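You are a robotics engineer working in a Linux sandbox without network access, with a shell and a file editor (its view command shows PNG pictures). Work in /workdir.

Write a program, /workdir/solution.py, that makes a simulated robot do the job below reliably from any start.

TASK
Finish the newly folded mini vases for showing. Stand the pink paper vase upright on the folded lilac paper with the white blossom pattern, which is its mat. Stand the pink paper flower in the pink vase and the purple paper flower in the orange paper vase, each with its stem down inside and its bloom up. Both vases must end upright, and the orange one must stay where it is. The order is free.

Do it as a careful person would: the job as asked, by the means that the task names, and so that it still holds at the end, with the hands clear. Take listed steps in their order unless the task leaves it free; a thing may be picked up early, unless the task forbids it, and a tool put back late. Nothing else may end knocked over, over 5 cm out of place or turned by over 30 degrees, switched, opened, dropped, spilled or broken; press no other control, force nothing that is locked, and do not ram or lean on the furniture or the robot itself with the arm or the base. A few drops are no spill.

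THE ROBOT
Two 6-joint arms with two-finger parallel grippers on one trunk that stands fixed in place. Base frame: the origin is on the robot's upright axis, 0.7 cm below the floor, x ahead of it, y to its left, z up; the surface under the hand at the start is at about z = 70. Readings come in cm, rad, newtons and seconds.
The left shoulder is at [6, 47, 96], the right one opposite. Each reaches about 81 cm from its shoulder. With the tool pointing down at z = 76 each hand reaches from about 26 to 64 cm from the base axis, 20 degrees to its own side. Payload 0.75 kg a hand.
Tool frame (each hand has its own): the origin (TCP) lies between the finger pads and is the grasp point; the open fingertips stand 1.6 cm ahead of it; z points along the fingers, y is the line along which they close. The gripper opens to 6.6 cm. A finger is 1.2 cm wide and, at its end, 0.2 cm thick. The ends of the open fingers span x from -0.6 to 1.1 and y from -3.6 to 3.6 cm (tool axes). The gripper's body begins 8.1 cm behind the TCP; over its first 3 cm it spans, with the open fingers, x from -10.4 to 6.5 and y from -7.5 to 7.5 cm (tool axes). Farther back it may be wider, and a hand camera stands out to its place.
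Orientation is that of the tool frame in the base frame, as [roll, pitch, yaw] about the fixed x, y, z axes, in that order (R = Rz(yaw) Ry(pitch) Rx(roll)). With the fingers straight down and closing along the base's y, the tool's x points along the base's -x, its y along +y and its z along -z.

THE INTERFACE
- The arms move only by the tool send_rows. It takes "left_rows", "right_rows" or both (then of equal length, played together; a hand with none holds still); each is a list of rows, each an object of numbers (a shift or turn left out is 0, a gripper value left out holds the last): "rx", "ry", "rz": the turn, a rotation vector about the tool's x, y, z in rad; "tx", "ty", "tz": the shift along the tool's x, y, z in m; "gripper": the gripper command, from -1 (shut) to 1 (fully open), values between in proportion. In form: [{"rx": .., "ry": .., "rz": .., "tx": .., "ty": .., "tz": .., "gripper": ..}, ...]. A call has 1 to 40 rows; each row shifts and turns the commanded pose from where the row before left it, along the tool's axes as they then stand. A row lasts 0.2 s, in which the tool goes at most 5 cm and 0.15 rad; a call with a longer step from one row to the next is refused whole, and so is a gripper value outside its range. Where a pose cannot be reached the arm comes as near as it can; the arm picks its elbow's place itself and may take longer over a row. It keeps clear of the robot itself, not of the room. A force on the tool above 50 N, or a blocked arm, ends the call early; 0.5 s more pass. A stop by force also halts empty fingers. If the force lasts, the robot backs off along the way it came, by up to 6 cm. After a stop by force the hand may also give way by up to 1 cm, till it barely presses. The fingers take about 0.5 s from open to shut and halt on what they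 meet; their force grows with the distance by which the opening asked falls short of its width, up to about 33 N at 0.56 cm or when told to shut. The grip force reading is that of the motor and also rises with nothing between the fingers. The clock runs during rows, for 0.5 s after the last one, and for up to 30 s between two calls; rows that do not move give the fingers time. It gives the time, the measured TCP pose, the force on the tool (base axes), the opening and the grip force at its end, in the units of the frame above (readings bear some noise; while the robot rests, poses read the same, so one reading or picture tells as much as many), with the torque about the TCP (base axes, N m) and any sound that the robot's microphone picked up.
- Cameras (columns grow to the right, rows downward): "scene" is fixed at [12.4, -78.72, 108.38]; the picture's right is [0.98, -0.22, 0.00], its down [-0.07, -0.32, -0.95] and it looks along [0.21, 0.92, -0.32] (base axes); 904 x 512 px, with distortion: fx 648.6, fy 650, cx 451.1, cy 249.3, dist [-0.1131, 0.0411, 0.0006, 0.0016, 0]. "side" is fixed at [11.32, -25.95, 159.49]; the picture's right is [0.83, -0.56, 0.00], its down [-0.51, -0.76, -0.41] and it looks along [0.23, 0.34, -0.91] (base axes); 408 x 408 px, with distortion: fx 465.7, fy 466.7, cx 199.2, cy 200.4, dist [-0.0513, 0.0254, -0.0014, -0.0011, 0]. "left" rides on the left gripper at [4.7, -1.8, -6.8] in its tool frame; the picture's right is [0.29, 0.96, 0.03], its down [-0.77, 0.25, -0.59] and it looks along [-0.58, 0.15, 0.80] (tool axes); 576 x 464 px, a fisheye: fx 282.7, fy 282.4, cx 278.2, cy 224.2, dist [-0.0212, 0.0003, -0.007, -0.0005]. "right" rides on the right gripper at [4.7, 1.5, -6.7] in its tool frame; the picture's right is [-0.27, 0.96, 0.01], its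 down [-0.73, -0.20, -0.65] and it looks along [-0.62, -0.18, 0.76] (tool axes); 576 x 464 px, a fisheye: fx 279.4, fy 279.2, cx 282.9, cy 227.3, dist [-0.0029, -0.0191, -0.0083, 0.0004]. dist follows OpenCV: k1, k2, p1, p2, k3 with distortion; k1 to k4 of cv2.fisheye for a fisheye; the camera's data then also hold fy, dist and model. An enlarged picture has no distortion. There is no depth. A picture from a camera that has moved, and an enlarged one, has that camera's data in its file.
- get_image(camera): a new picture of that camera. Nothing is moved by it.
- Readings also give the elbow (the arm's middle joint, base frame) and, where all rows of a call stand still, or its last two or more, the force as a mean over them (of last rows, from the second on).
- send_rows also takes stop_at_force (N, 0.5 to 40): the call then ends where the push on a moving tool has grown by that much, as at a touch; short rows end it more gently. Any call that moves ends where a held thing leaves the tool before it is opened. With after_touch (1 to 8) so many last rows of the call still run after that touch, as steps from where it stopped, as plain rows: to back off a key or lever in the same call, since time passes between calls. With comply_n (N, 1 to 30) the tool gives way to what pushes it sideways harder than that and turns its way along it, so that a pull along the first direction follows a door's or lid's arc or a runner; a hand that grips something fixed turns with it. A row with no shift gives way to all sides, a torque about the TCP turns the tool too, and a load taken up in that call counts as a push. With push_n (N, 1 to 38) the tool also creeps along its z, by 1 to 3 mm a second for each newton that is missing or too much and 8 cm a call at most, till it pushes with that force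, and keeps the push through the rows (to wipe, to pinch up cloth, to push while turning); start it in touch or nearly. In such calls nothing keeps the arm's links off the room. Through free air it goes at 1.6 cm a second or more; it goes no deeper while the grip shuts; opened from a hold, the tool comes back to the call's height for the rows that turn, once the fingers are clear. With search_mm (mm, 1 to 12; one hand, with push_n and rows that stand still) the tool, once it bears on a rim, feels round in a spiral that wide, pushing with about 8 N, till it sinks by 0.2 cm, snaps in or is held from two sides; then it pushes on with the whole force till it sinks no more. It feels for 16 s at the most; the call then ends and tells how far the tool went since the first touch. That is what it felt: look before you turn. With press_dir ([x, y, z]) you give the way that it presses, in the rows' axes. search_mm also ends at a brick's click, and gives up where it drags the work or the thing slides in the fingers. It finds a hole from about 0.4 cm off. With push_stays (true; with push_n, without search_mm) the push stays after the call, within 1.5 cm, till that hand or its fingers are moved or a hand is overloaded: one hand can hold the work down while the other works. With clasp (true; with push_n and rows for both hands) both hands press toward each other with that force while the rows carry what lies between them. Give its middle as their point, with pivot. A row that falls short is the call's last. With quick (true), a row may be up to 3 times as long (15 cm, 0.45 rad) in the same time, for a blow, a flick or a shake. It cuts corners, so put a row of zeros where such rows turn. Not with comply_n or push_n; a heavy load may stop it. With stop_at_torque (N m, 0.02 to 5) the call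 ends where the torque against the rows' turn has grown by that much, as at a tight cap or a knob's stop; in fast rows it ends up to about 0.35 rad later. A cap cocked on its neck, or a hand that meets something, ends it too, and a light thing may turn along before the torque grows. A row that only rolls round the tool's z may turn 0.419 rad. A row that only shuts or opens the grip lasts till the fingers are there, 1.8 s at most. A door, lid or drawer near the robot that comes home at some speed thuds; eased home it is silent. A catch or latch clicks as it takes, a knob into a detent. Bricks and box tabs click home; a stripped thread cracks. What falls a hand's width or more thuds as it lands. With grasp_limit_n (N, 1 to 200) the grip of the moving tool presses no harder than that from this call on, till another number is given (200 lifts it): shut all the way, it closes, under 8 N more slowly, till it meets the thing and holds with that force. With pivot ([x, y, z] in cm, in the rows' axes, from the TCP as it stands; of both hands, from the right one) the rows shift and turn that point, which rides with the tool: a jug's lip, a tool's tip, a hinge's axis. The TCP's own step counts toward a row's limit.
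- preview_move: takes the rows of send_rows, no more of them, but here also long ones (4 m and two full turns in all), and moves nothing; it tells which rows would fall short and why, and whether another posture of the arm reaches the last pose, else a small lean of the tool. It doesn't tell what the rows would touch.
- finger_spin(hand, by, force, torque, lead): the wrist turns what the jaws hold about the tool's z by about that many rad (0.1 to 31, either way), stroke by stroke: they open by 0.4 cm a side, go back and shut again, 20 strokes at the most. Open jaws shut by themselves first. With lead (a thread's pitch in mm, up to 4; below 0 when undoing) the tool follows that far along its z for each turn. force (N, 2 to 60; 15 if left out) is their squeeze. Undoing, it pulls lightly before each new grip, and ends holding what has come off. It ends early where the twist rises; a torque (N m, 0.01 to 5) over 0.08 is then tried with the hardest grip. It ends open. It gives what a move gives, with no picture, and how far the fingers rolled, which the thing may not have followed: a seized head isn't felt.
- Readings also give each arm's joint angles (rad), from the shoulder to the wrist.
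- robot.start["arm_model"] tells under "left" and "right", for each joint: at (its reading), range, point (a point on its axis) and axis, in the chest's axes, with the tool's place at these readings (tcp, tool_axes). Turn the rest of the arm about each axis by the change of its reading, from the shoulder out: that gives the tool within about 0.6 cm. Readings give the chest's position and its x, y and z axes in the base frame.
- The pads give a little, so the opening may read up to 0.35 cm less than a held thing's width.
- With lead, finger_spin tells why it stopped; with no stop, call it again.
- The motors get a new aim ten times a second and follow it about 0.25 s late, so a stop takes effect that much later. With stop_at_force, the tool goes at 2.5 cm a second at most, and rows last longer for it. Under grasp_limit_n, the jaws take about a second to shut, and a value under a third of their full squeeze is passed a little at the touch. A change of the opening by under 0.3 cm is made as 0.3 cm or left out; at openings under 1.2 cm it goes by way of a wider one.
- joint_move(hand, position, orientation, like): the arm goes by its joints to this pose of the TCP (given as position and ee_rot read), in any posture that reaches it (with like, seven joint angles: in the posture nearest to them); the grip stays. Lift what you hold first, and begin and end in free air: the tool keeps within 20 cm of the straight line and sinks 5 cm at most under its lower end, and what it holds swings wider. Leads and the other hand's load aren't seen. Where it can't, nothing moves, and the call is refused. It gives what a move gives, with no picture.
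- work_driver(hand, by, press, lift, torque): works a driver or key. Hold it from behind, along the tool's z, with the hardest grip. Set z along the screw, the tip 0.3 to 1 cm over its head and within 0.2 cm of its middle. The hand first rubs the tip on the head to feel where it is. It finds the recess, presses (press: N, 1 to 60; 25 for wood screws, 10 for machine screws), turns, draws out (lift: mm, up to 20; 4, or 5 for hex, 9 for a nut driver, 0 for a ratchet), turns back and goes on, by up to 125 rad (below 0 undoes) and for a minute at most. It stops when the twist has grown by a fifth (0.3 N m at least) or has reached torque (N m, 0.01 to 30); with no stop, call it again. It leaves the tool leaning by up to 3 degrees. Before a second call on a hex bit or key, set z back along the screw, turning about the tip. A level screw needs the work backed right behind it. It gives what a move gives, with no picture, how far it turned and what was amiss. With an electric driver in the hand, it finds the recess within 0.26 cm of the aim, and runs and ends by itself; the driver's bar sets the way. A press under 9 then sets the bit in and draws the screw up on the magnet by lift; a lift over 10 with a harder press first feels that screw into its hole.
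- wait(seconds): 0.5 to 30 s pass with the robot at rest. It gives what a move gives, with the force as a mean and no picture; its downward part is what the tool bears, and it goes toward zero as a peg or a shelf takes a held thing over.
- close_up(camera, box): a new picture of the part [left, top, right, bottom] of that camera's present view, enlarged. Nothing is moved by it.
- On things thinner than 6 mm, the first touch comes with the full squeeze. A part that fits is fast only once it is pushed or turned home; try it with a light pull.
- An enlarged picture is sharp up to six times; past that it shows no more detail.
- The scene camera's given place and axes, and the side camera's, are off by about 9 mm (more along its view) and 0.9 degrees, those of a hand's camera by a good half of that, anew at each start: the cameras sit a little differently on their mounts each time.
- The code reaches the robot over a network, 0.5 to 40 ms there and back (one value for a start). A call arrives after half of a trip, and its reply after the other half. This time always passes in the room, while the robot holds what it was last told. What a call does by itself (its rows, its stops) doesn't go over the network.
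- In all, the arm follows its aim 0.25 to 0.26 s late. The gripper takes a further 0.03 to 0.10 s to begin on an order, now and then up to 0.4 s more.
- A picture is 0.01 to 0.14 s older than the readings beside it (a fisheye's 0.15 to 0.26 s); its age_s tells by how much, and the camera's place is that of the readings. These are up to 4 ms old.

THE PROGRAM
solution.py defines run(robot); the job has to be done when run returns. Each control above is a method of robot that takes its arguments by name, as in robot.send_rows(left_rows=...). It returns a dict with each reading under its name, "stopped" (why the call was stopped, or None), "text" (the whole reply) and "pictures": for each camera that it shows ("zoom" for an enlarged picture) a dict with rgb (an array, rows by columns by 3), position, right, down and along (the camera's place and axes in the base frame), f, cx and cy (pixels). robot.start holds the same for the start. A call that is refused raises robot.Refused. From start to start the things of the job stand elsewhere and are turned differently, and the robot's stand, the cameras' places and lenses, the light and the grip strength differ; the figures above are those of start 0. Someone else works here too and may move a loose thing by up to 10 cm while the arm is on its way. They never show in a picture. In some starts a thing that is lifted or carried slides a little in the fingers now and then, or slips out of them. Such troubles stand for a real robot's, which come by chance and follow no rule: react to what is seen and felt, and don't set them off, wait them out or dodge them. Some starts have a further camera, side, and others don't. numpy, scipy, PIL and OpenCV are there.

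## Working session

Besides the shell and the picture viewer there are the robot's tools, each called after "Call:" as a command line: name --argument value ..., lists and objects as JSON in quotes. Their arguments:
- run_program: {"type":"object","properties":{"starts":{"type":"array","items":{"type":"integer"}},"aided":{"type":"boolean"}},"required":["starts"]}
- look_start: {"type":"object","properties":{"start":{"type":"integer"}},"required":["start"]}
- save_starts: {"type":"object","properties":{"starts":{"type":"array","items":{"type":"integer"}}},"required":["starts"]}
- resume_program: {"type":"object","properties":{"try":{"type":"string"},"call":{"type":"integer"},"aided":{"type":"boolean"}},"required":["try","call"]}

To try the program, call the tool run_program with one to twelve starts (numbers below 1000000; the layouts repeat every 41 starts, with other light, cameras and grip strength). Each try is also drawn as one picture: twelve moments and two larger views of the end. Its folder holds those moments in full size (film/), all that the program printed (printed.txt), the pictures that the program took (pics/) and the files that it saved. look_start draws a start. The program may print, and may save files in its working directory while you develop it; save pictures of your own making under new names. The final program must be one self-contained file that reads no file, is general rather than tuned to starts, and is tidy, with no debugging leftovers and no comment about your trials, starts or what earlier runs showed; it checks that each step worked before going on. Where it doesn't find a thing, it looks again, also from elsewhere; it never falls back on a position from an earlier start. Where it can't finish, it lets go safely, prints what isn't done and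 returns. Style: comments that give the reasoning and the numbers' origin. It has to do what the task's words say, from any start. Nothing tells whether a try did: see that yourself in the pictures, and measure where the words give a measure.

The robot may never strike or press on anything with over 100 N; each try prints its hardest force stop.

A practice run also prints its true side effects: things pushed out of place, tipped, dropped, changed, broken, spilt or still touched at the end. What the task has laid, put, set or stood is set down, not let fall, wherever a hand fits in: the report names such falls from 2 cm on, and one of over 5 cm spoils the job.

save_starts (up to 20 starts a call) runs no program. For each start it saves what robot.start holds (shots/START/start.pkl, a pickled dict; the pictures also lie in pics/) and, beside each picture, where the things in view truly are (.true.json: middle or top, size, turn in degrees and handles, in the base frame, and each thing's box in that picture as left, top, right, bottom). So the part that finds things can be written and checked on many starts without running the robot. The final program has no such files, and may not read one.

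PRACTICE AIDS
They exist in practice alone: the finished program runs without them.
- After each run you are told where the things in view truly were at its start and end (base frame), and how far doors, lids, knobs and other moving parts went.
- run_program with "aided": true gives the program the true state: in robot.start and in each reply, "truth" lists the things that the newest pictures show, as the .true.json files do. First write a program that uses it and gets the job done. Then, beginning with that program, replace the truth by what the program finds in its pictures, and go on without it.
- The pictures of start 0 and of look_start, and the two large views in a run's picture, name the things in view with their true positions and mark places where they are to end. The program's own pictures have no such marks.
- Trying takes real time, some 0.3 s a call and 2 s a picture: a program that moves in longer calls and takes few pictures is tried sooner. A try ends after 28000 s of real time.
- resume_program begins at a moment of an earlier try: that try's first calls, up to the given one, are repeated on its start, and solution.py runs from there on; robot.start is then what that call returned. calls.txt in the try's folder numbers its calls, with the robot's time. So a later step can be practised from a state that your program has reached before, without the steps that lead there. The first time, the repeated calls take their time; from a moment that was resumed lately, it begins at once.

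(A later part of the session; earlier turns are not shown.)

```bash
cd /workdir && ls -la . src dev runs && cat src/1_geometry.py src/2_vision.py
```

```text
.:
total 44
drwxr-xr-x  8 agent agent 4096 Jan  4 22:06 .
drwxr-xr-x 22 root  root  4096 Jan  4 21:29 ..
drwxr-xr-x  2 agent agent 4096 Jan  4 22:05 dev
drwxr-xr-x  2 agent agent 4096 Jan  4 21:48 pics
drwxr-xr-x  7 agent agent 4096 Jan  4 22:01 runs
drwxr-xr-x 47 agent agent 4096 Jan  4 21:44 shots
-rw-r--r--  1 agent agent 4270 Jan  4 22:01 solution.py
drwxr-xr-x  2 agent agent 4096 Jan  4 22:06 src
drwxr-xr-x  3 agent agent 4096 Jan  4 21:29 start0

dev:
total 348
drwxr-xr-x 2 agent agent   4096 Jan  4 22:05 .
drwxr-xr-x 8 agent agent   4096 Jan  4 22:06 ..
-rw-r--r-- 1 agent agent   1647 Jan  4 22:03 an3.py
-rw-r--r-- 1 agent agent   2537 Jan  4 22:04 an4.py
-rw-r--r-- 1 agent agent   1268 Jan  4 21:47 base0.py
-rw-r--r-- 1 agent agent   2020 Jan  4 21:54 col.py
-rw-r--r-- 1 agent agent   5093 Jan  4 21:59 eng0.py
-rw-r--r-- 1 agent agent   2080 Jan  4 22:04 fing.py
-rw-r--r-- 1 agent agent   2100 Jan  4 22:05 fing2.py
-rw-r--r-- 1 agent agent   2100 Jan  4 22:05 fing3.py
-rw-r--r-- 1 agent agent    654 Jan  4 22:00 herr.py
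-rw-r--r-- 1 agent agent   1685 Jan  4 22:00 herr2.py
-rw-r--r-- 1 agent agent   1396 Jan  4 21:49 kin0.py
-rw-r--r-- 1 agent agent    430 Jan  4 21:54 mont.py
-rw-r--r-- 1 agent agent   1125 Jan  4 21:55 rect.py
-rw-r--r-- 1 agent agent    410 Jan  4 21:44 s2.py
-rw-r--r-- 1 agent agent 271379 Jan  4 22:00 shape.pkl
-rw-r--r-- 1 agent agent   5720 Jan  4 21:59 shape.py
-rw-r--r-- 1 agent agent    810 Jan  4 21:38 summ.py

runs:
total 28
drwxr-xr-x 7 agent agent 4096 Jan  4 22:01 .
drwxr-xr-x 8 agent agent 4096 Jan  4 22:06 ..
drwxr-xr-x 4 agent agent 4096 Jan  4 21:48 004_start0
drwxr-xr-x 4 agent agent 4096 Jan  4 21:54 005_start0
drwxr-xr-x 4 agent agent 4096 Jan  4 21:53 005_start2
drwxr-xr-x 4 agent agent 4096 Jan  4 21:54 005_start9
drwxr-xr-x 4 agent agent 4096 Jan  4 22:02 006_start0

src:
total 48
drwxr-xr-x 2 agent agent  4096 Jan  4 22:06 .
drwxr-xr-x 8 agent agent  4096 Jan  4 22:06 ..
-rw-r--r-- 1 agent agent  6621 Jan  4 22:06 1_geometry.py
-rw-r--r-- 1 agent agent 11152 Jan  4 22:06 2_vision.py
-rw-r--r-- 1 agent agent  7665 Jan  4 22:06 3_estimate.py
-rw-r--r-- 1 agent agent 10494 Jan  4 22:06 4_arm.py
"""Stand the pink paper vase on its mat, and a paper flower in each of the two vases.

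A vase's mouth leaves a flower some 3 mm of room, while the hands are read up to 2 cm wrong. So
the program fits outline models of the things to enlarged pictures, and solves from all of these
sightings together for the things' places and for the errors of the cameras and the arms. A flower
is taken with the hand leaning over its bloom: once the stem hangs down, the hand still points a
little downward and stays off the table. What no arm can bring to its goal in one grip is first
set down somewhere handier.

Lengths are in cm and angles in rad. Poses are 4 x 4 matrices; most helpers also take stacks.
"""
import itertools
from collections import namedtuple

import cv2
import numpy as np
from scipy.spatial import cKDTree
from scipy.spatial.transform import Rotation

X, Y, Z = np.eye(3)


class Setback(Exception):
    """A step did not work. The job goes on with a fresh look at the table."""


# ---------------------------------------------------------------------------------------------
# Poses
# ---------------------------------------------------------------------------------------------

def shift(offset):
    offset = np.asarray(offset, float)
    pose = np.tile(np.eye(4), offset.shape[:-1] + (1, 1))
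    pose[..., :3, 3] = offset
    return pose


def turn(axis, angle=1.0):
    """The turn by the rotation vector axis * angle."""
    vector = np.asarray(axis, float) * np.asarray(angle, float)[..., None]
    pose = shift(np.zeros_like(vector))
    matrix = Rotation.from_rotvec(vector.reshape(-1, 3)).as_matrix()
    pose[..., :3, :3] = matrix.reshape(vector.shape + (3,))
    return pose


def origin(pose):
    return pose[..., :3, 3]


def inverse(pose):
    return np.linalg.inv(pose)


def carried(pose, points):
    """Points of a pose's own frame, in the frame that the pose is given in."""
    return np.atleast_2d(points) @ pose[..., :3, :3].swapaxes(-1, -2) + origin(pose)[..., None, :]


def nudged(pose, change):
    """The pose shifted by change[:3] and turned about its own origin by change[3:]."""
    at = origin(pose)
    return shift(at + change[..., :3]) @ turn(change[..., 3:]) @ shift(-at) @ pose


def difference(pose, base):
    """The change that nudges base into pose."""
    matrix = pose[..., :3, :3] @ base[..., :3, :3].swapaxes(-1, -2)
    vector = Rotation.from_matrix(matrix.reshape(-1, 3, 3)).as_rotvec().reshape(matrix.shape[:-1])
    return np.concatenate([origin(pose) - origin(base), vector], -1)


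def length(vectors):
    return np.linalg.norm(vectors, axis=-1)


def unit(vectors):
    return vectors / length(vectors)[..., None]


def ramp(value, zero, one):
    return np.clip((value - zero) / (one - zero), 0, 1)


def circle(steps):
    return np.arange(steps) * 2 * np.pi / steps


# ---------------------------------------------------------------------------------------------
# Shapes. The figures are the things' proportions, measured from their outlines, for a flower
# 10 cm long. Vases and flowers share one scale, which is found from the pictures.
# ---------------------------------------------------------------------------------------------

VASE_HEIGHT = 5.33
VASE_RADIUS = 2.17          # to the belly and the flaps' tips, across the faces
STEM_END = -4.98            # a flower's x runs from the stem's end to the bloom, its y to the leaf
STEM_DEPTH = 0.93           # the stem is a strip that stands on its edge
FINGERTIP = np.array([0.32, 0.0, 1.6])      # middle of the fingers' end edges, in the tool frame
FULL_GAP = 6.6


class Shape:
    """Convex parts, each with the name of the mask that it shows in ("own": its own colour)."""

    def __init__(self, parts, shows=lambda points: np.ones(len(points), bool)):
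        self.points = np.concatenate([points for points, _ in parts])
        ends = np.cumsum([len(points) for points, _ in parts])
        self.parts = [(np.arange(end - len(points), end), mask)
                      for end, (points, mask) in zip(ends, parts)]
        self.shows = shows      # tells real edges from those where the model is cut off
        self.middle = (self.points.min(0) + self.points.max(0)) / 2


def vase_shape():
    """A square foot, a belly, four flaps and the dark square of the mouth; z is its axis."""
    quarters = turn(Z, circle(4))
    body = [(1.65, 1.65, 0), (2.155, 0.1, 1.29), (2.155, -0.1, 1.29), (1.515, 1.23, 4.68),
            (1.515, -1.23, 4.68), (1.18, 1.18, VASE_HEIGHT)]
    flap = [(1.18, 1.18, VASE_HEIGHT), (1.18, -1.18, VASE_HEIGHT), (1.57, 1.45, 4.39),
            (1.57, -1.45, 4.39), (VASE_RADIUS, 0, 3.52)]
    return Shape([(carried(quarters, body).reshape(-1, 3), "own"),
                  (carried(quarters, (1.12, 1.12, VASE_HEIGHT)).reshape(-1, 3), "mouth")]
                 + [(points, "own") for points in carried(quarters, flap)])


def flower_parts():
    """A wavy stem, a leaf and seven petals, lying on z = 0."""
    stem = [[(x, y + side * half, z) for side in (-1, 1) for z in (low, high)]
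            for x, y, half, low, high in (
                (STEM_END, 0.02, 0.10, 0.02, 0.93), (-4.0, -0.09, 0.13, 0.02, 0.93),
                (-3.2, -0.20, 0.15, 0.02, 0.92), (-2.2, -0.44, 0.17, 0.02, 0.92),
                (-1.2, -0.44, 0.19, 0.02, 0.92), (-0.2, -0.38, 0.20, 0.03, 0.93),
                (0.6, -0.20, 0.22, 0.04, 0.93), (1.4, 0.0, 0.21, 0.09, 0.97),
                (3.13, 0.0, 0.19, 0.20, 1.05))]
    leaf = [(x, y + side, z + edge * half) for side in (-0.015, 0.015) for edge in (-1, 1)
            for x, y, z, half in ((-3.27, -0.10, 0.46, 0.45), (-1.98, 0.37, 0.54, 0.43),
                                  (-0.86, 0.79, 0.60, 0.39), (-0.06, 1.08, 0.65, 0.02))]
    petal = [(0, 0, 1.14), (0, 0, 0), (1.94, 0, 0), (1.77, 0.37, 0.43), (1.77, -0.37, 0.43),
             (1.33, 0.61, 0.94), (1.33, -0.61, 0.94)]
    petals = carried(shift(3.09 * X) @ turn(Z, 0.831 * np.arange(-3, 4)), petal)
    return ([(np.array(a + b), "green") for a, b in zip(stem, stem[1:])]
            + [(np.array(leaf), "green")] + [(points, "own") for points in petals])


def finger_shape(gap):
    """The last 3 cm of both fingers, in the tool frame."""
    corners = [(-0.17, 0, 1.6), (0.81, 0, 1.6), (-0.17, 0.17, 1.6), (0.81, 0.17, 1.6),
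               (-1.25, 0.29, -1.5), (1.72, 0.29, -1.5), (-1.25, 1.57, -1.5), (1.42, 1.57, -1.5)]
    return Shape([(np.array([(x, side * (gap / 2 + y), z) for x, y, z in corners]), "finger")
                  for side in (-1, 1)], shows=lambda points: points[:, 2] > -1.2)


VASE = vase_shape()
FLOWER = Shape(flower_parts())


# ---------------------------------------------------------------------------------------------
# Pictures and outline fitting
# ---------------------------------------------------------------------------------------------

# Hue (degrees), its half range and the least saturation of each paper, with the table as white.
# The ranges end short of the red (about 4), yellow (53) and lilac (-59) things around.
COLOURS = {"pink": (-21, 20, 0.24), "purple": (-95, 22, 0.27), "orange": (28, 14, 0.45),
           "green": (86, 28, 0.24)}


class Picture:
    def __init__(self, data):
        self.data = data
        self.focal = np.array([data["f"], data.get("fy", data["f"])])
        self.centre = np.array([data["cx"], data["cy"]])
        self.size = np.array(data["rgb"].shape[1::-1])
        rgb = cv2.GaussianBlur(data["rgb"].astype(np.float32), (0, 0), 0.8)
        self.rgb = rgb / self.table_colour(rgb[::4, ::4].reshape(-1, 3))
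        self.hue, self.saturation, self.value = cv2.split(cv2.cvtColor(self.rgb, cv2.COLOR_RGB2HSV))
        self.masks = {}

    @staticmethod
    def table_colour(pixels):
        """The table is the bright, nearly grey surface: dividing by it removes the colour cast."""
        high, low = pixels.max(1), pixels.min(1)
        grey = (high - low < 0.3 * high) & (high > 0.4 * np.percentile(high, 97))
        unclipped = grey & (high < 250)
        if unclipped.sum() > 0.3 * grey.sum():
            grey = unclipped
        if not grey.any():
            return np.float32(200)
        return np.median(pixels[grey & (high >= np.median(high[grey]))], 0)

    def mask(self, name):
        """How much each pixel belongs to a class, from 0 to 1."""
        if name not in self.masks:
            if name == "robot":
                mask = ramp(self.value, 0.5, 0.35) * ramp(self.saturation, 0.4, 0.3)
            elif name == "finger":
                mask = ramp(self.value, 0.7, 0.3)
            elif name == "mouth":
                mask = ramp(self.value, 0.55, 0.2) * ramp(self.saturation, 0.15, 0.3)
            else:
                hue, spread, least = COLOURS[name]
                away = np.abs((self.hue - hue + 180) % 360 - 180)
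                mask = (ramp(away, spread + 4, spread - 4) * ramp(self.value, 0.04, 0.08)
                        * ramp(self.saturation, least - 0.08, least + 0.08))
            self.masks[name] = mask.astype(np.float32)
        return self.masks[name]

    def project(self, points):
        """Pixels of points in the camera's frame (x right, y down, z along)."""
        flat = points[..., :2] / np.maximum(points[..., 2:], 0.1)
        model, k = self.data.get("model"), self.data.get("dist")
        if model == "fisheye":
            aside = length(points[..., :2])[..., None] + 1e-9
            angle = np.minimum(np.arctan2(aside, points[..., 2:]), 1.4)
            flat = points[..., :2] / aside * angle * np.polyval([*k[::-1], 1], angle ** 2)
        elif model:
            flat = flat * np.polyval([k[1], k[0], 1], length(flat)[..., None] ** 2)
        return flat * self.focal + self.centre

    def ray(self, pixel):
        """The direction, in the camera's frame, that a pixel of a whole picture looks in."""
        flat = ((np.asarray(pixel) - self.centre) / self.focal).reshape(1, 1, 2)
        lens = cv2.fisheye if self.data.get("model") == "fisheye" else cv2
        dist = np.array(self.data.get("dist", [0.0] * 4), float)
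        return unit(np.append(lens.undistortPoints(flat, np.eye(3), dist).ravel(), 1))

    def holds(self, pixels, border=0):
        return ((pixels >= border) & (pixels <= self.size - 1 - border)).all(-1)


def sampled(image, pixels):
    return cv2.remap(image, pixels.astype(np.float32), None, cv2.INTER_LINEAR,
                     borderMode=cv2.BORDER_REPLICATE)


def paint_hull(canvas, pixels):
    hull = cv2.convexHull(np.round(np.clip(pixels, -4000, 4000) * 8).astype(np.int32))
    cv2.fillConvexPoly(canvas, hull, 1, shift=3)


# pose: the thing in the camera's frame; information: inverse covariance of a nudge of it;
# seen: share of the outline that lies on an edge; match: the same, of what the robot doesn't hide.
Fit = namedtuple("Fit", "pose information seen match")


class OutlineFitter:
    """Fits one shape to one enlarged picture."""

    def __init__(self, picture, shape, colour, scale):
        self.picture, self.shape, self.scale = picture, shape, scale
        self.parts = [(index, colour if mask == "own" else mask) for index, mask in shape.parts]

    def points(self, pose):
        return carried(pose, self.shape.points * self.scale)

    def pixels_per_cm(self, pose):
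        depth = carried(pose, self.shape.middle * self.scale)[0, 2]
        return self.picture.focal[0] / max(depth, 1.0)

    def slide(self, pose, slack):
        """Shift the pose across the view to where its area covers its colours best."""
        picture, density = self.picture, self.pixels_per_cm(pose)
        zoom = min(1.0, 6 / density)       # 6 px a cm still show the stem
        pad = int(slack * density * zoom) + 1
        size = np.maximum(np.round(picture.size * zoom), 1).astype(int)
        pixels = picture.project(self.points(pose)) * size / picture.size + pad
        hidden = cv2.resize(picture.mask("robot"), size, interpolation=cv2.INTER_AREA)
        score = 0
        for name in sorted({name for _, name in self.parts} - {"mouth"}):
            area = np.zeros(size[::-1] + 2 * pad, np.float32)
            for index, mask in self.parts:
                if mask == name:
                    paint_hull(area, pixels[index])
            ring = cv2.dilate(area, np.ones((7, 7))) - area
            found = cv2.resize(picture.mask(name), size, interpolation=cv2.INTER_AREA)
            # Its colour inside counts for it, any other against it; the robot's black is neutral.
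            inside = found - 0.5 * np.clip(1 - found - hidden, 0, 1)
            score = (score + cv2.matchTemplate(area, inside, cv2.TM_CCORR)
                     - 0.6 * cv2.matchTemplate(ring, found, cv2.TM_CCORR))
        row, column = np.unravel_index(score.argmax(), score.shape)
        offset = np.array([pad - column, pad - row, 0]) / zoom / density
        return score.max() / zoom ** 2, shift(offset) @ pose

    def outline(self, pose):
        """Points every 1.5 mm round the outline: own place, outward normal in the picture, mask."""
        picture = self.picture
        corners = picture.project(self.points(pose))
        covered = np.zeros(picture.size[::-1], np.uint8)
        edges = []
        for index, mask in self.parts:
            hull = index[cv2.convexHull(corners[index].astype(np.float32), returnPoints=False)[:, 0]]
            edges += [(a, b, mask) for a, b in zip(hull, np.roll(hull, -1))]
            if mask != "mouth":
                paint_hull(covered, corners[hull])
        first, last, masks = map(np.array, zip(*edges))
        along = corners[last] - corners[first]
        counts = np.round(length(along) / (0.15 * self.pixels_per_cm(pose))).clip(0, 60).astype(int)
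        edge = np.repeat(np.arange(len(edges)), counts)
        share = np.concatenate([(np.arange(n) + 0.5) / max(n, 1) for n in counts])[:, None]
        own = self.shape.points[first[edge]] * (1 - share) + self.shape.points[last[edge]] * share
        normals = unit(along[edge, ::-1] * (1, -1))
        beside = np.round(picture.project(carried(pose, own * self.scale)) + 2 * normals)
        column, row = beside.clip(0, picture.size - 1).astype(int).T
        free = (covered[row, column] == 0) | (masks[edge] == "mouth") | ~picture.holds(beside)
        keep = free & self.shape.shows(own)
        return own[keep] * self.scale, normals[keep], masks[edge][keep]

    def edges_near(self, pixels, normals, masks, reach):
        """Along each normal, where the mask ends: that pixel, whether it does, whether in view."""
        steps = np.arange(-17, 18) * max(reach / 14, 0.7)
        lines = pixels[:, None] + steps[:, None] * normals[:, None]
        profile = np.zeros(lines.shape[:2], np.float32)
        for name in set(masks):
            profile[masks == name] = sampled(self.picture.mask(name), lines[masks == name])
        robot = sampled(self.picture.mask("robot"), lines) * (masks != "finger")[:, None]
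        between = ((steps[1:] + steps[:-1]) / 2).astype(np.float32)
        window = np.array([[0.5, 0.9, 1, 0.9, 0.5]], np.float32)
        drop = cv2.filter2D(-np.diff(profile), -1, window)
        moment = cv2.filter2D(-np.diff(profile) * between, -1, window)
        best = (drop * np.exp(-0.5 * (between / max(reach, 2)) ** 2))[:, 2:-3].argmax(1) + 2
        each = np.arange(len(best))
        offset = moment[each, best] / np.maximum(drop[each, best], 1e-3)
        inside = self.picture.holds(pixels, border=3)
        # An edge against the robot may be the robot's own, so it is left out.
        found = inside & (drop[each, best] > 0.45) & (robot[each, best + 3] < 0.5)
        return pixels + offset[:, None] * normals, found, inside & (robot[:, 20] < 0.5)

    def refine(self, guess):
        """Pull the outline onto the edges, searching ever less far; None if it finds too few."""
        pose = guess
        # A weak pull to the guess steadies what one view cannot tell: depth and tilt.
        leash = 1 / np.array([2, 2, 1 + 0.1 * guess[2, 3], 0.15, 0.15, 0.15]) ** 2
        for reach in (0.6, 0.5, 0.4, 0.3, 0.2, 0.15, 0.1, 0.1):
            own, normals, masks = self.outline(pose)
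            if len(own) < 20:
                return None
            density = self.pixels_per_cm(pose)
            pixels = self.picture.project(carried(pose, own))
            edges, found, in_view = self.edges_near(pixels, normals, masks, reach * density)
            if found.sum() < 20:
                return None
            noise = max(0.05, reach / 2, 1 / density)
            for _ in range(3):
                points = carried(pose, own)
                pixels = self.picture.project(points)
                miss = ((edges - pixels) * normals).sum(1) / density
                moved = self.picture.project(points + 0.01 * np.eye(3)[:, None]) - pixels
                slope = (moved * normals).sum(2).T / 0.01 / density
                slope = np.hstack([slope, np.cross(points - origin(pose), slope)])
                weight = found / (noise ** 2 + 2 * miss ** 2)
                information = slope.T @ (slope * weight[:, None])
                pull = slope.T @ (weight * miss) - leash * difference(pose, guess)
                pose = nudged(pose, np.linalg.solve(information + np.diag(leash), pull))
        good = (found & (np.abs(miss) < max(0.07, 1 / density))).sum()
        return Fit(pose, information, good / len(own), good / max((in_view | found).sum(), 1))

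    def best(self, guesses, slack):
        """The best fit from the few guesses that cover the colours best, or None."""
        slid = sorted((self.slide(guess, slack) for guess in guesses), key=lambda pair: -pair[0])
        fits = [self.refine(pose) for score, pose in slid[:3] if score > 0]
        return max((fit for fit in fits if fit), key=lambda fit: fit.seen, default=None)
```

```bash
cd /workdir && cat src/3_estimate.py src/4_arm.py; cat dev/summ.py dev/mont.py
```

```text
# ---------------------------------------------------------------------------------------------
# One estimate of everything that is uncertain
# ---------------------------------------------------------------------------------------------

class Estimate:
    """Robust least squares over all sightings so far.

    The unknowns are the errors of cameras and arms, the table's height, the things' scale, and a
    place for each look at a thing, since it may have been moved between two looks.
    """

    def __init__(self):
        self.values, self.means, self.spreads = np.zeros((3, 0))
        self.sightings = []
        # Only loose guesses for a table and for mini vases; the cameras settle both.
        self.table_index = self.unknowns([10.0], [75.0])
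        self.scale_index = self.unknowns([0.2], [1.05])

    table = property(lambda self: self.values[self.table_index[0]])
    scale = property(lambda self: self.values[self.scale_index[0]])

    def unknowns(self, spreads, means=0.0):
        index = len(self.values) + np.arange(len(spreads))
        means = np.broadcast_to(means, len(spreads))
        self.values, self.means = np.append(self.values, means), np.append(self.means, means)
        self.spreads = np.append(self.spreads, spreads)
        return index

    def solve(self):
        for step in range(12):
            matrix = np.diag(self.spreads ** -2)
            pull = (self.means - self.values) / self.spreads ** 2
            for sighting in self.sightings:
                index = sighting.index
                trials = np.tile(self.values, (len(index) + 1, 1))
                trials[np.arange(len(index)) + 1, index] += 1e-5
                misses = sighting.miss(trials)
                slope = (misses[1:] - misses[0]).T / 1e-5
                # A new sighting is far off at first, so outliers are discounted only later.
                trusted = step < 2 and sighting.error is None
                weight = 1.0 if trusted else 1 / (1 + misses[0] @ misses[0] / 25)
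                matrix[np.ix_(index, index)] += weight * slope.T @ slope
                pull[index] -= weight * slope.T @ misses[0]
            change = np.linalg.solve(matrix, pull)
            self.values = self.values + change
            if step >= 2 and change @ pull < 0.05:
                break
        for sighting in self.sightings:
            sighting.error = length(sighting.miss(self.values))

    def add(self, sightings):
        """Take in new sightings, and return those that agree with the rest."""
        kept, before = list(sightings), self.values
        self.sightings += kept
        while kept:
            self.solve()
            worst = max(kept, key=lambda sighting: sighting.error)
            if worst.error < 7:       # standard deviations over six numbers; about 2.5 is usual
                break
            kept.remove(worst)
            self.sightings.remove(worst)
            self.values = before
            for sighting in kept:
                sighting.error = None
        return kept


class Place:
    """An unknown pose near a guess: over the table or, with a holder, in that arm's tool frame."""

    def __init__(self, estimate, guess, spreads, holder=None):
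        self.estimate, self.holder = estimate, holder
        self.guess = inverse(holder.tool()) @ guess if holder else shift(-estimate.table * Z) @ guess
        self.own_index = estimate.unknowns(spreads)
        self.index = np.append(self.own_index, holder.index if holder else estimate.table_index)

    def pose(self, values=None, joints=None):
        values = self.estimate.values if values is None else values
        frame = (self.holder.tool(joints, values) if self.holder
                 else shift(values[..., self.estimate.table_index] * Z))
        return frame @ nudged(self.guess, values[..., self.own_index])


class Sighting:
    """What one fit tells: the pose of a place in a camera's frame, up to the things' scale."""

    def __init__(self, camera, place, fit, scale=None):
        self.camera, self.place, self.fit, self.scale = camera, place, fit, scale
        self.camera_joints = camera.arm and camera.arm.joints
        self.holder_joints = place.holder and place.holder.joints
        self.scale_index = place.estimate.scale_index
        self.index = np.unique(np.concatenate([camera.index, place.index, self.scale_index]))
        self.error = None
        # However sharp the edges: the models are good to 0.5 % in size and half a degree, and an
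        # arm's joint readings to about 0.6 mm and 0.15 degrees at the hand.
        distance, ray = length(origin(fit.pose)), unit(origin(fit.pose))
        across = 0.03
        if camera.arm is not place.holder:
            across = np.hypot(0.06, 0.0025 * distance if camera.arm else 0)
        floor = np.diag([across ** 2] * 3 + [0.01 ** 2] * 3)
        floor[:3, :3] += np.outer(ray, ray) * (0.005 * distance) ** 2
        covariance = np.linalg.inv(fit.information + 1e-4 * np.eye(6)) + floor
        self.weights = np.linalg.inv(np.linalg.cholesky((covariance + covariance.T) / 2))

    def miss(self, values):
        pose = (inverse(self.camera.pose(values, self.camera_joints))
                @ self.place.pose(values, self.holder_joints))
        if self.scale:
            pose[..., :3, 3] *= self.scale / values[..., self.scale_index]
        return difference(pose, self.fit.pose) @ self.weights.T


class Camera:
    def __init__(self, robot, name, estimate, arm=None):
        self.robot, self.name, self.estimate, self.arm = robot, name, estimate, arm
        data = robot.start["pictures"][name]
        self.lens = Picture(data)
        given = shift(data["position"])
        axes = np.column_stack([data["right"], data["down"], data["along"]])
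        given[:3, :3] = Rotation.from_matrix(axes).as_matrix()
        self.mount = inverse(arm.tool()) @ given if arm else given
        # The stated errors: 9 mm and 0.9 degrees, more along the view; half that on a hand.
        self.own_index = estimate.unknowns([0.5, 0.5, 1.2] + [0.009] * 3 if arm
                                           else [0.7, 0.7, 1.5] + [0.014] * 3)
        self.index = np.append(self.own_index, arm.index) if arm else self.own_index

    def pose(self, values=None, joints=None):
        values = self.estimate.values if values is None else values
        pose = self.mount @ nudged(np.eye(4), values[..., self.own_index])
        return self.arm.tool(joints, values) @ pose if self.arm else pose

    def pixels(self, points):
        """Where points of the base frame fall in the whole picture, and whether they are in it."""
        points = carried(inverse(self.pose()), points)
        pixels = self.lens.project(points)
        # Beyond 58 degrees from its axis a fisheye's picture is black.
        return pixels, self.lens.holds(pixels) & (unit(points)[:, 2] > 0.53)

    def picture(self):
        return Picture(self.robot.get_image(camera=self.name)["pictures"][self.name])

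    def close_up(self, points, margin):
        """An enlarged picture of these points and a margin round them; None if out of view."""
        if self.pixels(points)[1].mean() < 0.3:
            return None
        sideways = margin * self.pose()[:3, :2].T
        pixels, _ = self.pixels(np.concatenate([points + side for side in (*sideways, *-sideways)]))
        low, high = pixels.min(0).clip(0, self.lens.size), pixels.max(0).clip(0, self.lens.size)
        try:
            reply = self.robot.close_up(camera=self.name, box=[float(v) for v in (*low, *high)])
        except self.robot.Refused:
            return None
        return Picture(reply["pictures"]["zoom"])


# ---------------------------------------------------------------------------------------------
# The arms
# ---------------------------------------------------------------------------------------------

JOINTS = [0, 1, 3, 4, 5, 6]     # the third of the seven readings is a joint that cannot move
BRISK, GENTLE, SLOW = 3.0, 1.0, 0.35        # cm a row at the most; a row lasts 0.2 s


class Arm:
    """Waist, shoulder, elbow, and a roll-pitch-roll wrist whose axes meet in one point."""

    def __init__(self, robot, name, estimate):
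        self.robot, self.name, self.estimate = robot, name, estimate
        model = robot.start["arm_model"][name]
        shoulder, elbow, wrist = np.array(model["point"])[[1, 3, 5]]
        self.shoulder = shoulder + robot.start["chest position"]
        self.upper, self.fore, self.hand = length(np.diff([shoulder, elbow, wrist, model["tcp"]], axis=0))
        # The upper arm is cranked: at a reading of zero the elbow stands this far forward.
        self.crank = np.arccos((elbow - shoulder)[2] / self.upper) * np.sign(
            np.cross(Z, elbow - shoulder) @ model["axis"][1]) - model["at"][1]
        self.mirror = np.sign(model["axis"][0][2])      # waist and rolls count the other way on one arm
        self.limits = np.array(model["range"])[JOINTS].T
        # The true hand is off by an error in each joint's zero, most at the wrist, and by a shift.
        self.index = estimate.unknowns([0.025, 0.012, 0.012, 0.06, 0.05, 0.05, 0.6, 0.6, 0.4])
        self.read(robot.start)
        self.aim = self.joints
        # Friction stops a joint short of its aim, by this much when it moves down (first row) or
        # up its scale. The shoulder bears the arm's weight. These are refined as the arm moves.
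        self.lag = np.array([[-2, -26, -3, -3, -3, -4], [2, 8, 8, 3, 3, 4]]) / 1000

    def read(self, reply):
        self.joints = np.array(reply[self.name + "_joint angles"])[JOINTS]
        self.gap = reply[self.name + "_finger_gap"]

    def links(self, joints):
        """Elbow and tool pose of the faultless arm."""
        waist, lift, bend, roll, pitch, spin = np.moveaxis(joints, -1, 0)
        root = shift(self.shoulder) @ turn(Z, self.mirror * waist)
        elbow = root @ turn(Y, lift + self.crank) @ shift(self.upper * Z)
        wrist = elbow @ turn(Y, bend - self.crank) @ shift(self.fore * Z)
        return elbow, (wrist @ turn(Z, self.mirror * roll) @ turn(Y, pitch)
                       @ turn(Z, self.mirror * spin) @ shift(self.hand * Z))

    def tool(self, joints=None, values=None):
        """Where the tool truly is at these joint readings."""
        errors = (self.estimate.values if values is None else values)[..., self.index]
        joints = self.joints if joints is None else joints
        return shift(errors[..., 6:]) @ self.links(joints + errors[..., :6])[1]

    def wrist_joints(self, wrist):
        """Readings of waist, shoulder and elbow that bring the wrist there, or nearest to it."""
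        errors = self.estimate.values[self.index]
        x, y, z = np.moveaxis(wrist - errors[6:] - self.shoulder, -1, 0)
        cosine = (x * x + y * y + z * z - self.upper ** 2 - self.fore ** 2) / (2 * self.upper * self.fore)
        bend = np.arccos(np.clip(cosine, -1, 1))
        lift = (np.arctan2(np.hypot(x, y), z)
                - np.arctan2(self.fore * np.sin(bend), self.upper + self.fore * np.cos(bend)))
        return np.stack([self.mirror * np.arctan2(y, x), lift - self.crank, bend + self.crank], -1) - errors[:3]

    def solve(self, pose):
        """Joint readings for a true tool pose. The wrist always bends the same way, so that no
        path has to pass through the straight wrist, where both rolls would have to flip."""
        errors = self.estimate.values[self.index]
        first = self.wrist_joints(origin(pose) - self.hand * pose[..., :3, 2])
        waist, lift, bend = np.moveaxis(first + errors[:3], -1, 0)
        rest = turn(Y, -lift - bend) @ turn(Z, -self.mirror * waist) @ pose
        last = np.stack([self.mirror * np.arctan2(rest[..., 1, 2], rest[..., 0, 2]),
                         np.arccos(np.clip(rest[..., 2, 2], -1, 1)),
                         self.mirror * np.arctan2(rest[..., 2, 1], -rest[..., 2, 0])], -1)
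        return np.concatenate([first, last - errors[3:6]], -1)

    def leeway(self, joints):
        """The least angle left to a joint's end, the stretched elbow or the straight wrist."""
        low, high = self.limits.copy()
        low[2], low[4] = self.crank + 0.15, 0.15
        return np.minimum(joints - low, high - joints).min(-1)

    def balls(self, joints, gap):
        """Centres and radii of balls that fill the fingers, the gripper and the arm."""
        side = gap / 2
        pairs = [(0.3, side + 0.2, 1.0, 0.6), (0.3, side + 0.6, -0.5, 1.1),         # fingertips
                 (-0.6, side + 1.1, -2.5, 1.1), (1.1, side + 1.1, -2.5, 1.1),
                 (-1.2, side + 1.6, -5.2, 1.5), (1.7, side + 1.6, -5.2, 1.5),
                 (0.3, 6.0, -9.0, 2.2), (-1.5, 2.3, -9.3, 2.2), (1.3, 2.3, -9.3, 2.2),     # rail
                 (5.5, 1.4, -8.1, 1.8),                                             # hand camera
                 (-9.7, 1.0, -11.5, 1.9), (-7.2, 1.0, -12.4, 1.9)]                  # bracket
        own = np.array([(x, sign * y, z, radius) for x, y, z, radius in pairs for sign in (-1, 1)]
                       + [(-4, 0, -12.5, 2.3), (-0.7, 0, -12.5, 2.8), (0, 0, -16, 3.4),
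                          (0, 0, -self.hand, 3.8)])
        hand = carried(self.tool(joints), own[:, :3])
        elbow = origin(self.links(joints)[0])[..., None, :]
        shares = np.linspace(0, 1, 6)[1:-1, None]
        arm = [elbow + (hand[..., -1:, :] - elbow) * shares, elbow,
               elbow + (self.shoulder - elbow) * shares]
        return np.concatenate([hand] + arm, -2), np.append(own[:, 3], [4.5] * 9)

    def send(self, rows, **options):
        for first in range(0, len(rows), 40):
            reply = self.robot.send_rows(**{self.name + "_rows": rows[first:first + 40]}, **options)
            self.read(reply)
            if reply["stopped"]:
                self.regain_aim()
                raise Setback(f"the {self.name} arm stopped: {reply['stopped']}")

    def regain_aim(self):
        """Rows count from the last aim, which is unknown after a stop: aim where the hand is."""
        self.aim = self.joints
        pose = self.links(self.aim)[1]
        try:
            self.read(self.robot.joint_move(
                hand=self.name, position=origin(pose).tolist(),
                orientation=Rotation.from_matrix(pose[:3, :3]).as_euler("xyz").tolist(),
                like=np.insert(self.aim, 2, 0).tolist()))
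        except self.robot.Refused:
            pass

    def follow(self, path, pace):
        """Go along a path of joint readings, easing in and out, and aiming ahead of the friction."""
        path = np.vstack([self.joints, path])
        poses = self.links(path)[1]
        steps = difference(poses[1:], poses[:-1])
        # Turning the hand or a joint counts as if it swung a lever of 28 or 22 cm.
        way = np.append(0, np.cumsum(1e-6 + np.max([length(steps[:, :3]), 28 * length(steps[:, 3:]),
                                                    22 * np.abs(np.diff(path, axis=0)).max(1)], 0)))
        count = int(way[-1] / pace) + 4
        speed = np.minimum(np.minimum(np.arange(count) + 1, count - np.arange(count)), 4)
        marks = np.cumsum(speed) / speed.sum() * way[-1]
        stations = np.column_stack([np.interp(marks, way, column) for column in path.T])
        lead, sense, rows = self.aim - self.joints, np.zeros(6, int), []
        for previous, station in zip([self.joints, *stations], stations):
            moving = station != previous
            sense[moving] = np.sign(station - previous)[moving]
            lead[moving] = self.lag[(sense + 1) // 2, range(6)][moving]
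            rows += self.rows_to(station + lead)
        self.send(rows)
        short = path[-1] - self.joints
        if np.abs(short).max() > 0.06:      # far more than friction leaves
            self.regain_aim()
            raise Setback(f"the {self.name} arm did not get where it was sent")
        for joint in np.flatnonzero(sense):
            # The light wrist joints stick and slip at random, so little is learnt from them.
            gain = 0.7 if joint < 3 else 0.3
            self.lag[(sense[joint] + 1) // 2, joint] += gain * np.clip(short[joint], -0.01, 0.01)

    def rows_to(self, aim):
        """The row that takes the aim there; two or more where one would be too long."""
        step = inverse(self.links(self.aim)[1]) @ self.links(aim)[1]
        change = difference(step, np.eye(4))
        if length(change[:3]) > 4.8 or length(change[3:]) > 0.145:
            return self.rows_to((self.aim + aim) / 2) + self.rows_to(aim)
        self.aim = aim
        return [dict(zip(("tx", "ty", "tz", "rx", "ry", "rz"),
                         map(float, (*change[:3] / 100, *change[3:]))))]

    def line(self, goal):
        """Joint readings along the straight way to a pose; None if it leaves the arm's range."""
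        start = self.tool()
        shares = np.linspace(0, 1, 13)[1:, None]
        path = self.solve(nudged(start, difference(goal, start) * shares))
        jump = np.abs(np.diff([self.joints, *path], axis=0)).max()
        return path if self.leeway(path).min() > 0 and jump < 0.4 else None

    def glide(self, goal, pace=GENTLE):
        path = self.line(goal)
        if path is None:
            raise Setback(f"the {self.name} arm cannot go on from here")
        self.follow(path, pace)

    def settle(self, goal, point=FINGERTIP, within=0.12):
        """Glide to a pose, and correct till this point of the tool frame is close to its goal."""
        self.glide(goal, SLOW)
        joints = self.solve(goal)
        for _ in range(5):
            if length(carried(goal, point) - carried(self.tool(), point))[0] < within:
                return
            # The readings step by 1.5 mrad; a joint that near is better left at rest.
            self.follow(np.where(np.abs(joints - self.joints) > 0.0015, joints, self.joints), SLOW)

    def open_to(self, gap, rows=1):
        gaps = np.linspace(self.gap, gap, rows + 1)[1:]
        self.send([{"gripper": float(np.clip(2 * g / FULL_GAP - 1, -1, 1))} for g in gaps])

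    def shut(self, force):
        self.send([{"gripper": -1.0}] * 3, grasp_limit_n=force)


import pickle, json, glob, sys
import numpy as np
def truth(s):
    T={}
    for f in glob.glob(f'/workdir/shots/{s}/pics/*.true.json'):
        for t in json.load(open(f))['things']:
            if 'centre' in t: T[t['name']]=t
    return T
if __name__=='__main__':
  names=set()
  for s in range(28):
    d=pickle.load(open(f'shots/{s}/start.pkl','rb'))
    T=truth(s); names|=set(T)
    print(s, d['left_position'], d['right_position'], d['arm_model']['left']['point'][0], d['chest position'], list(d['pictures']))
    for n in ['pink paper vase','orange paper vase','pink paper flower','purple paper flower','lilac blossom paper']:
        t=T.get(n)
        print('    ',n, t and (t['centre'],t.get('size'),t.get('yaw'),t.get('tilt'),t.get('foot_top_z'),t.get('top_z'),t.get('lies_open')))
  print(names)
from PIL import Image
import numpy as np
def mont(ims,cols,w,h,fn):
    M=Image.new('RGB',(w*cols,h*((len(ims)+cols-1)//cols)))
    for i,m in enumerate(ims):
        m=Image.fromarray(np.ascontiguousarray(m)) if not isinstance(m,Image.Image) else m
        k=min(w/m.size[0],h/m.size[1]); M.paste(m.resize((max(1,int(m.size[0]*k)),max(1,int(m.size[1]*k))),Image.LANCZOS),(w*(i%cols),h*(i//cols)))
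    M.save('/workdir/pics/'+fn)
```

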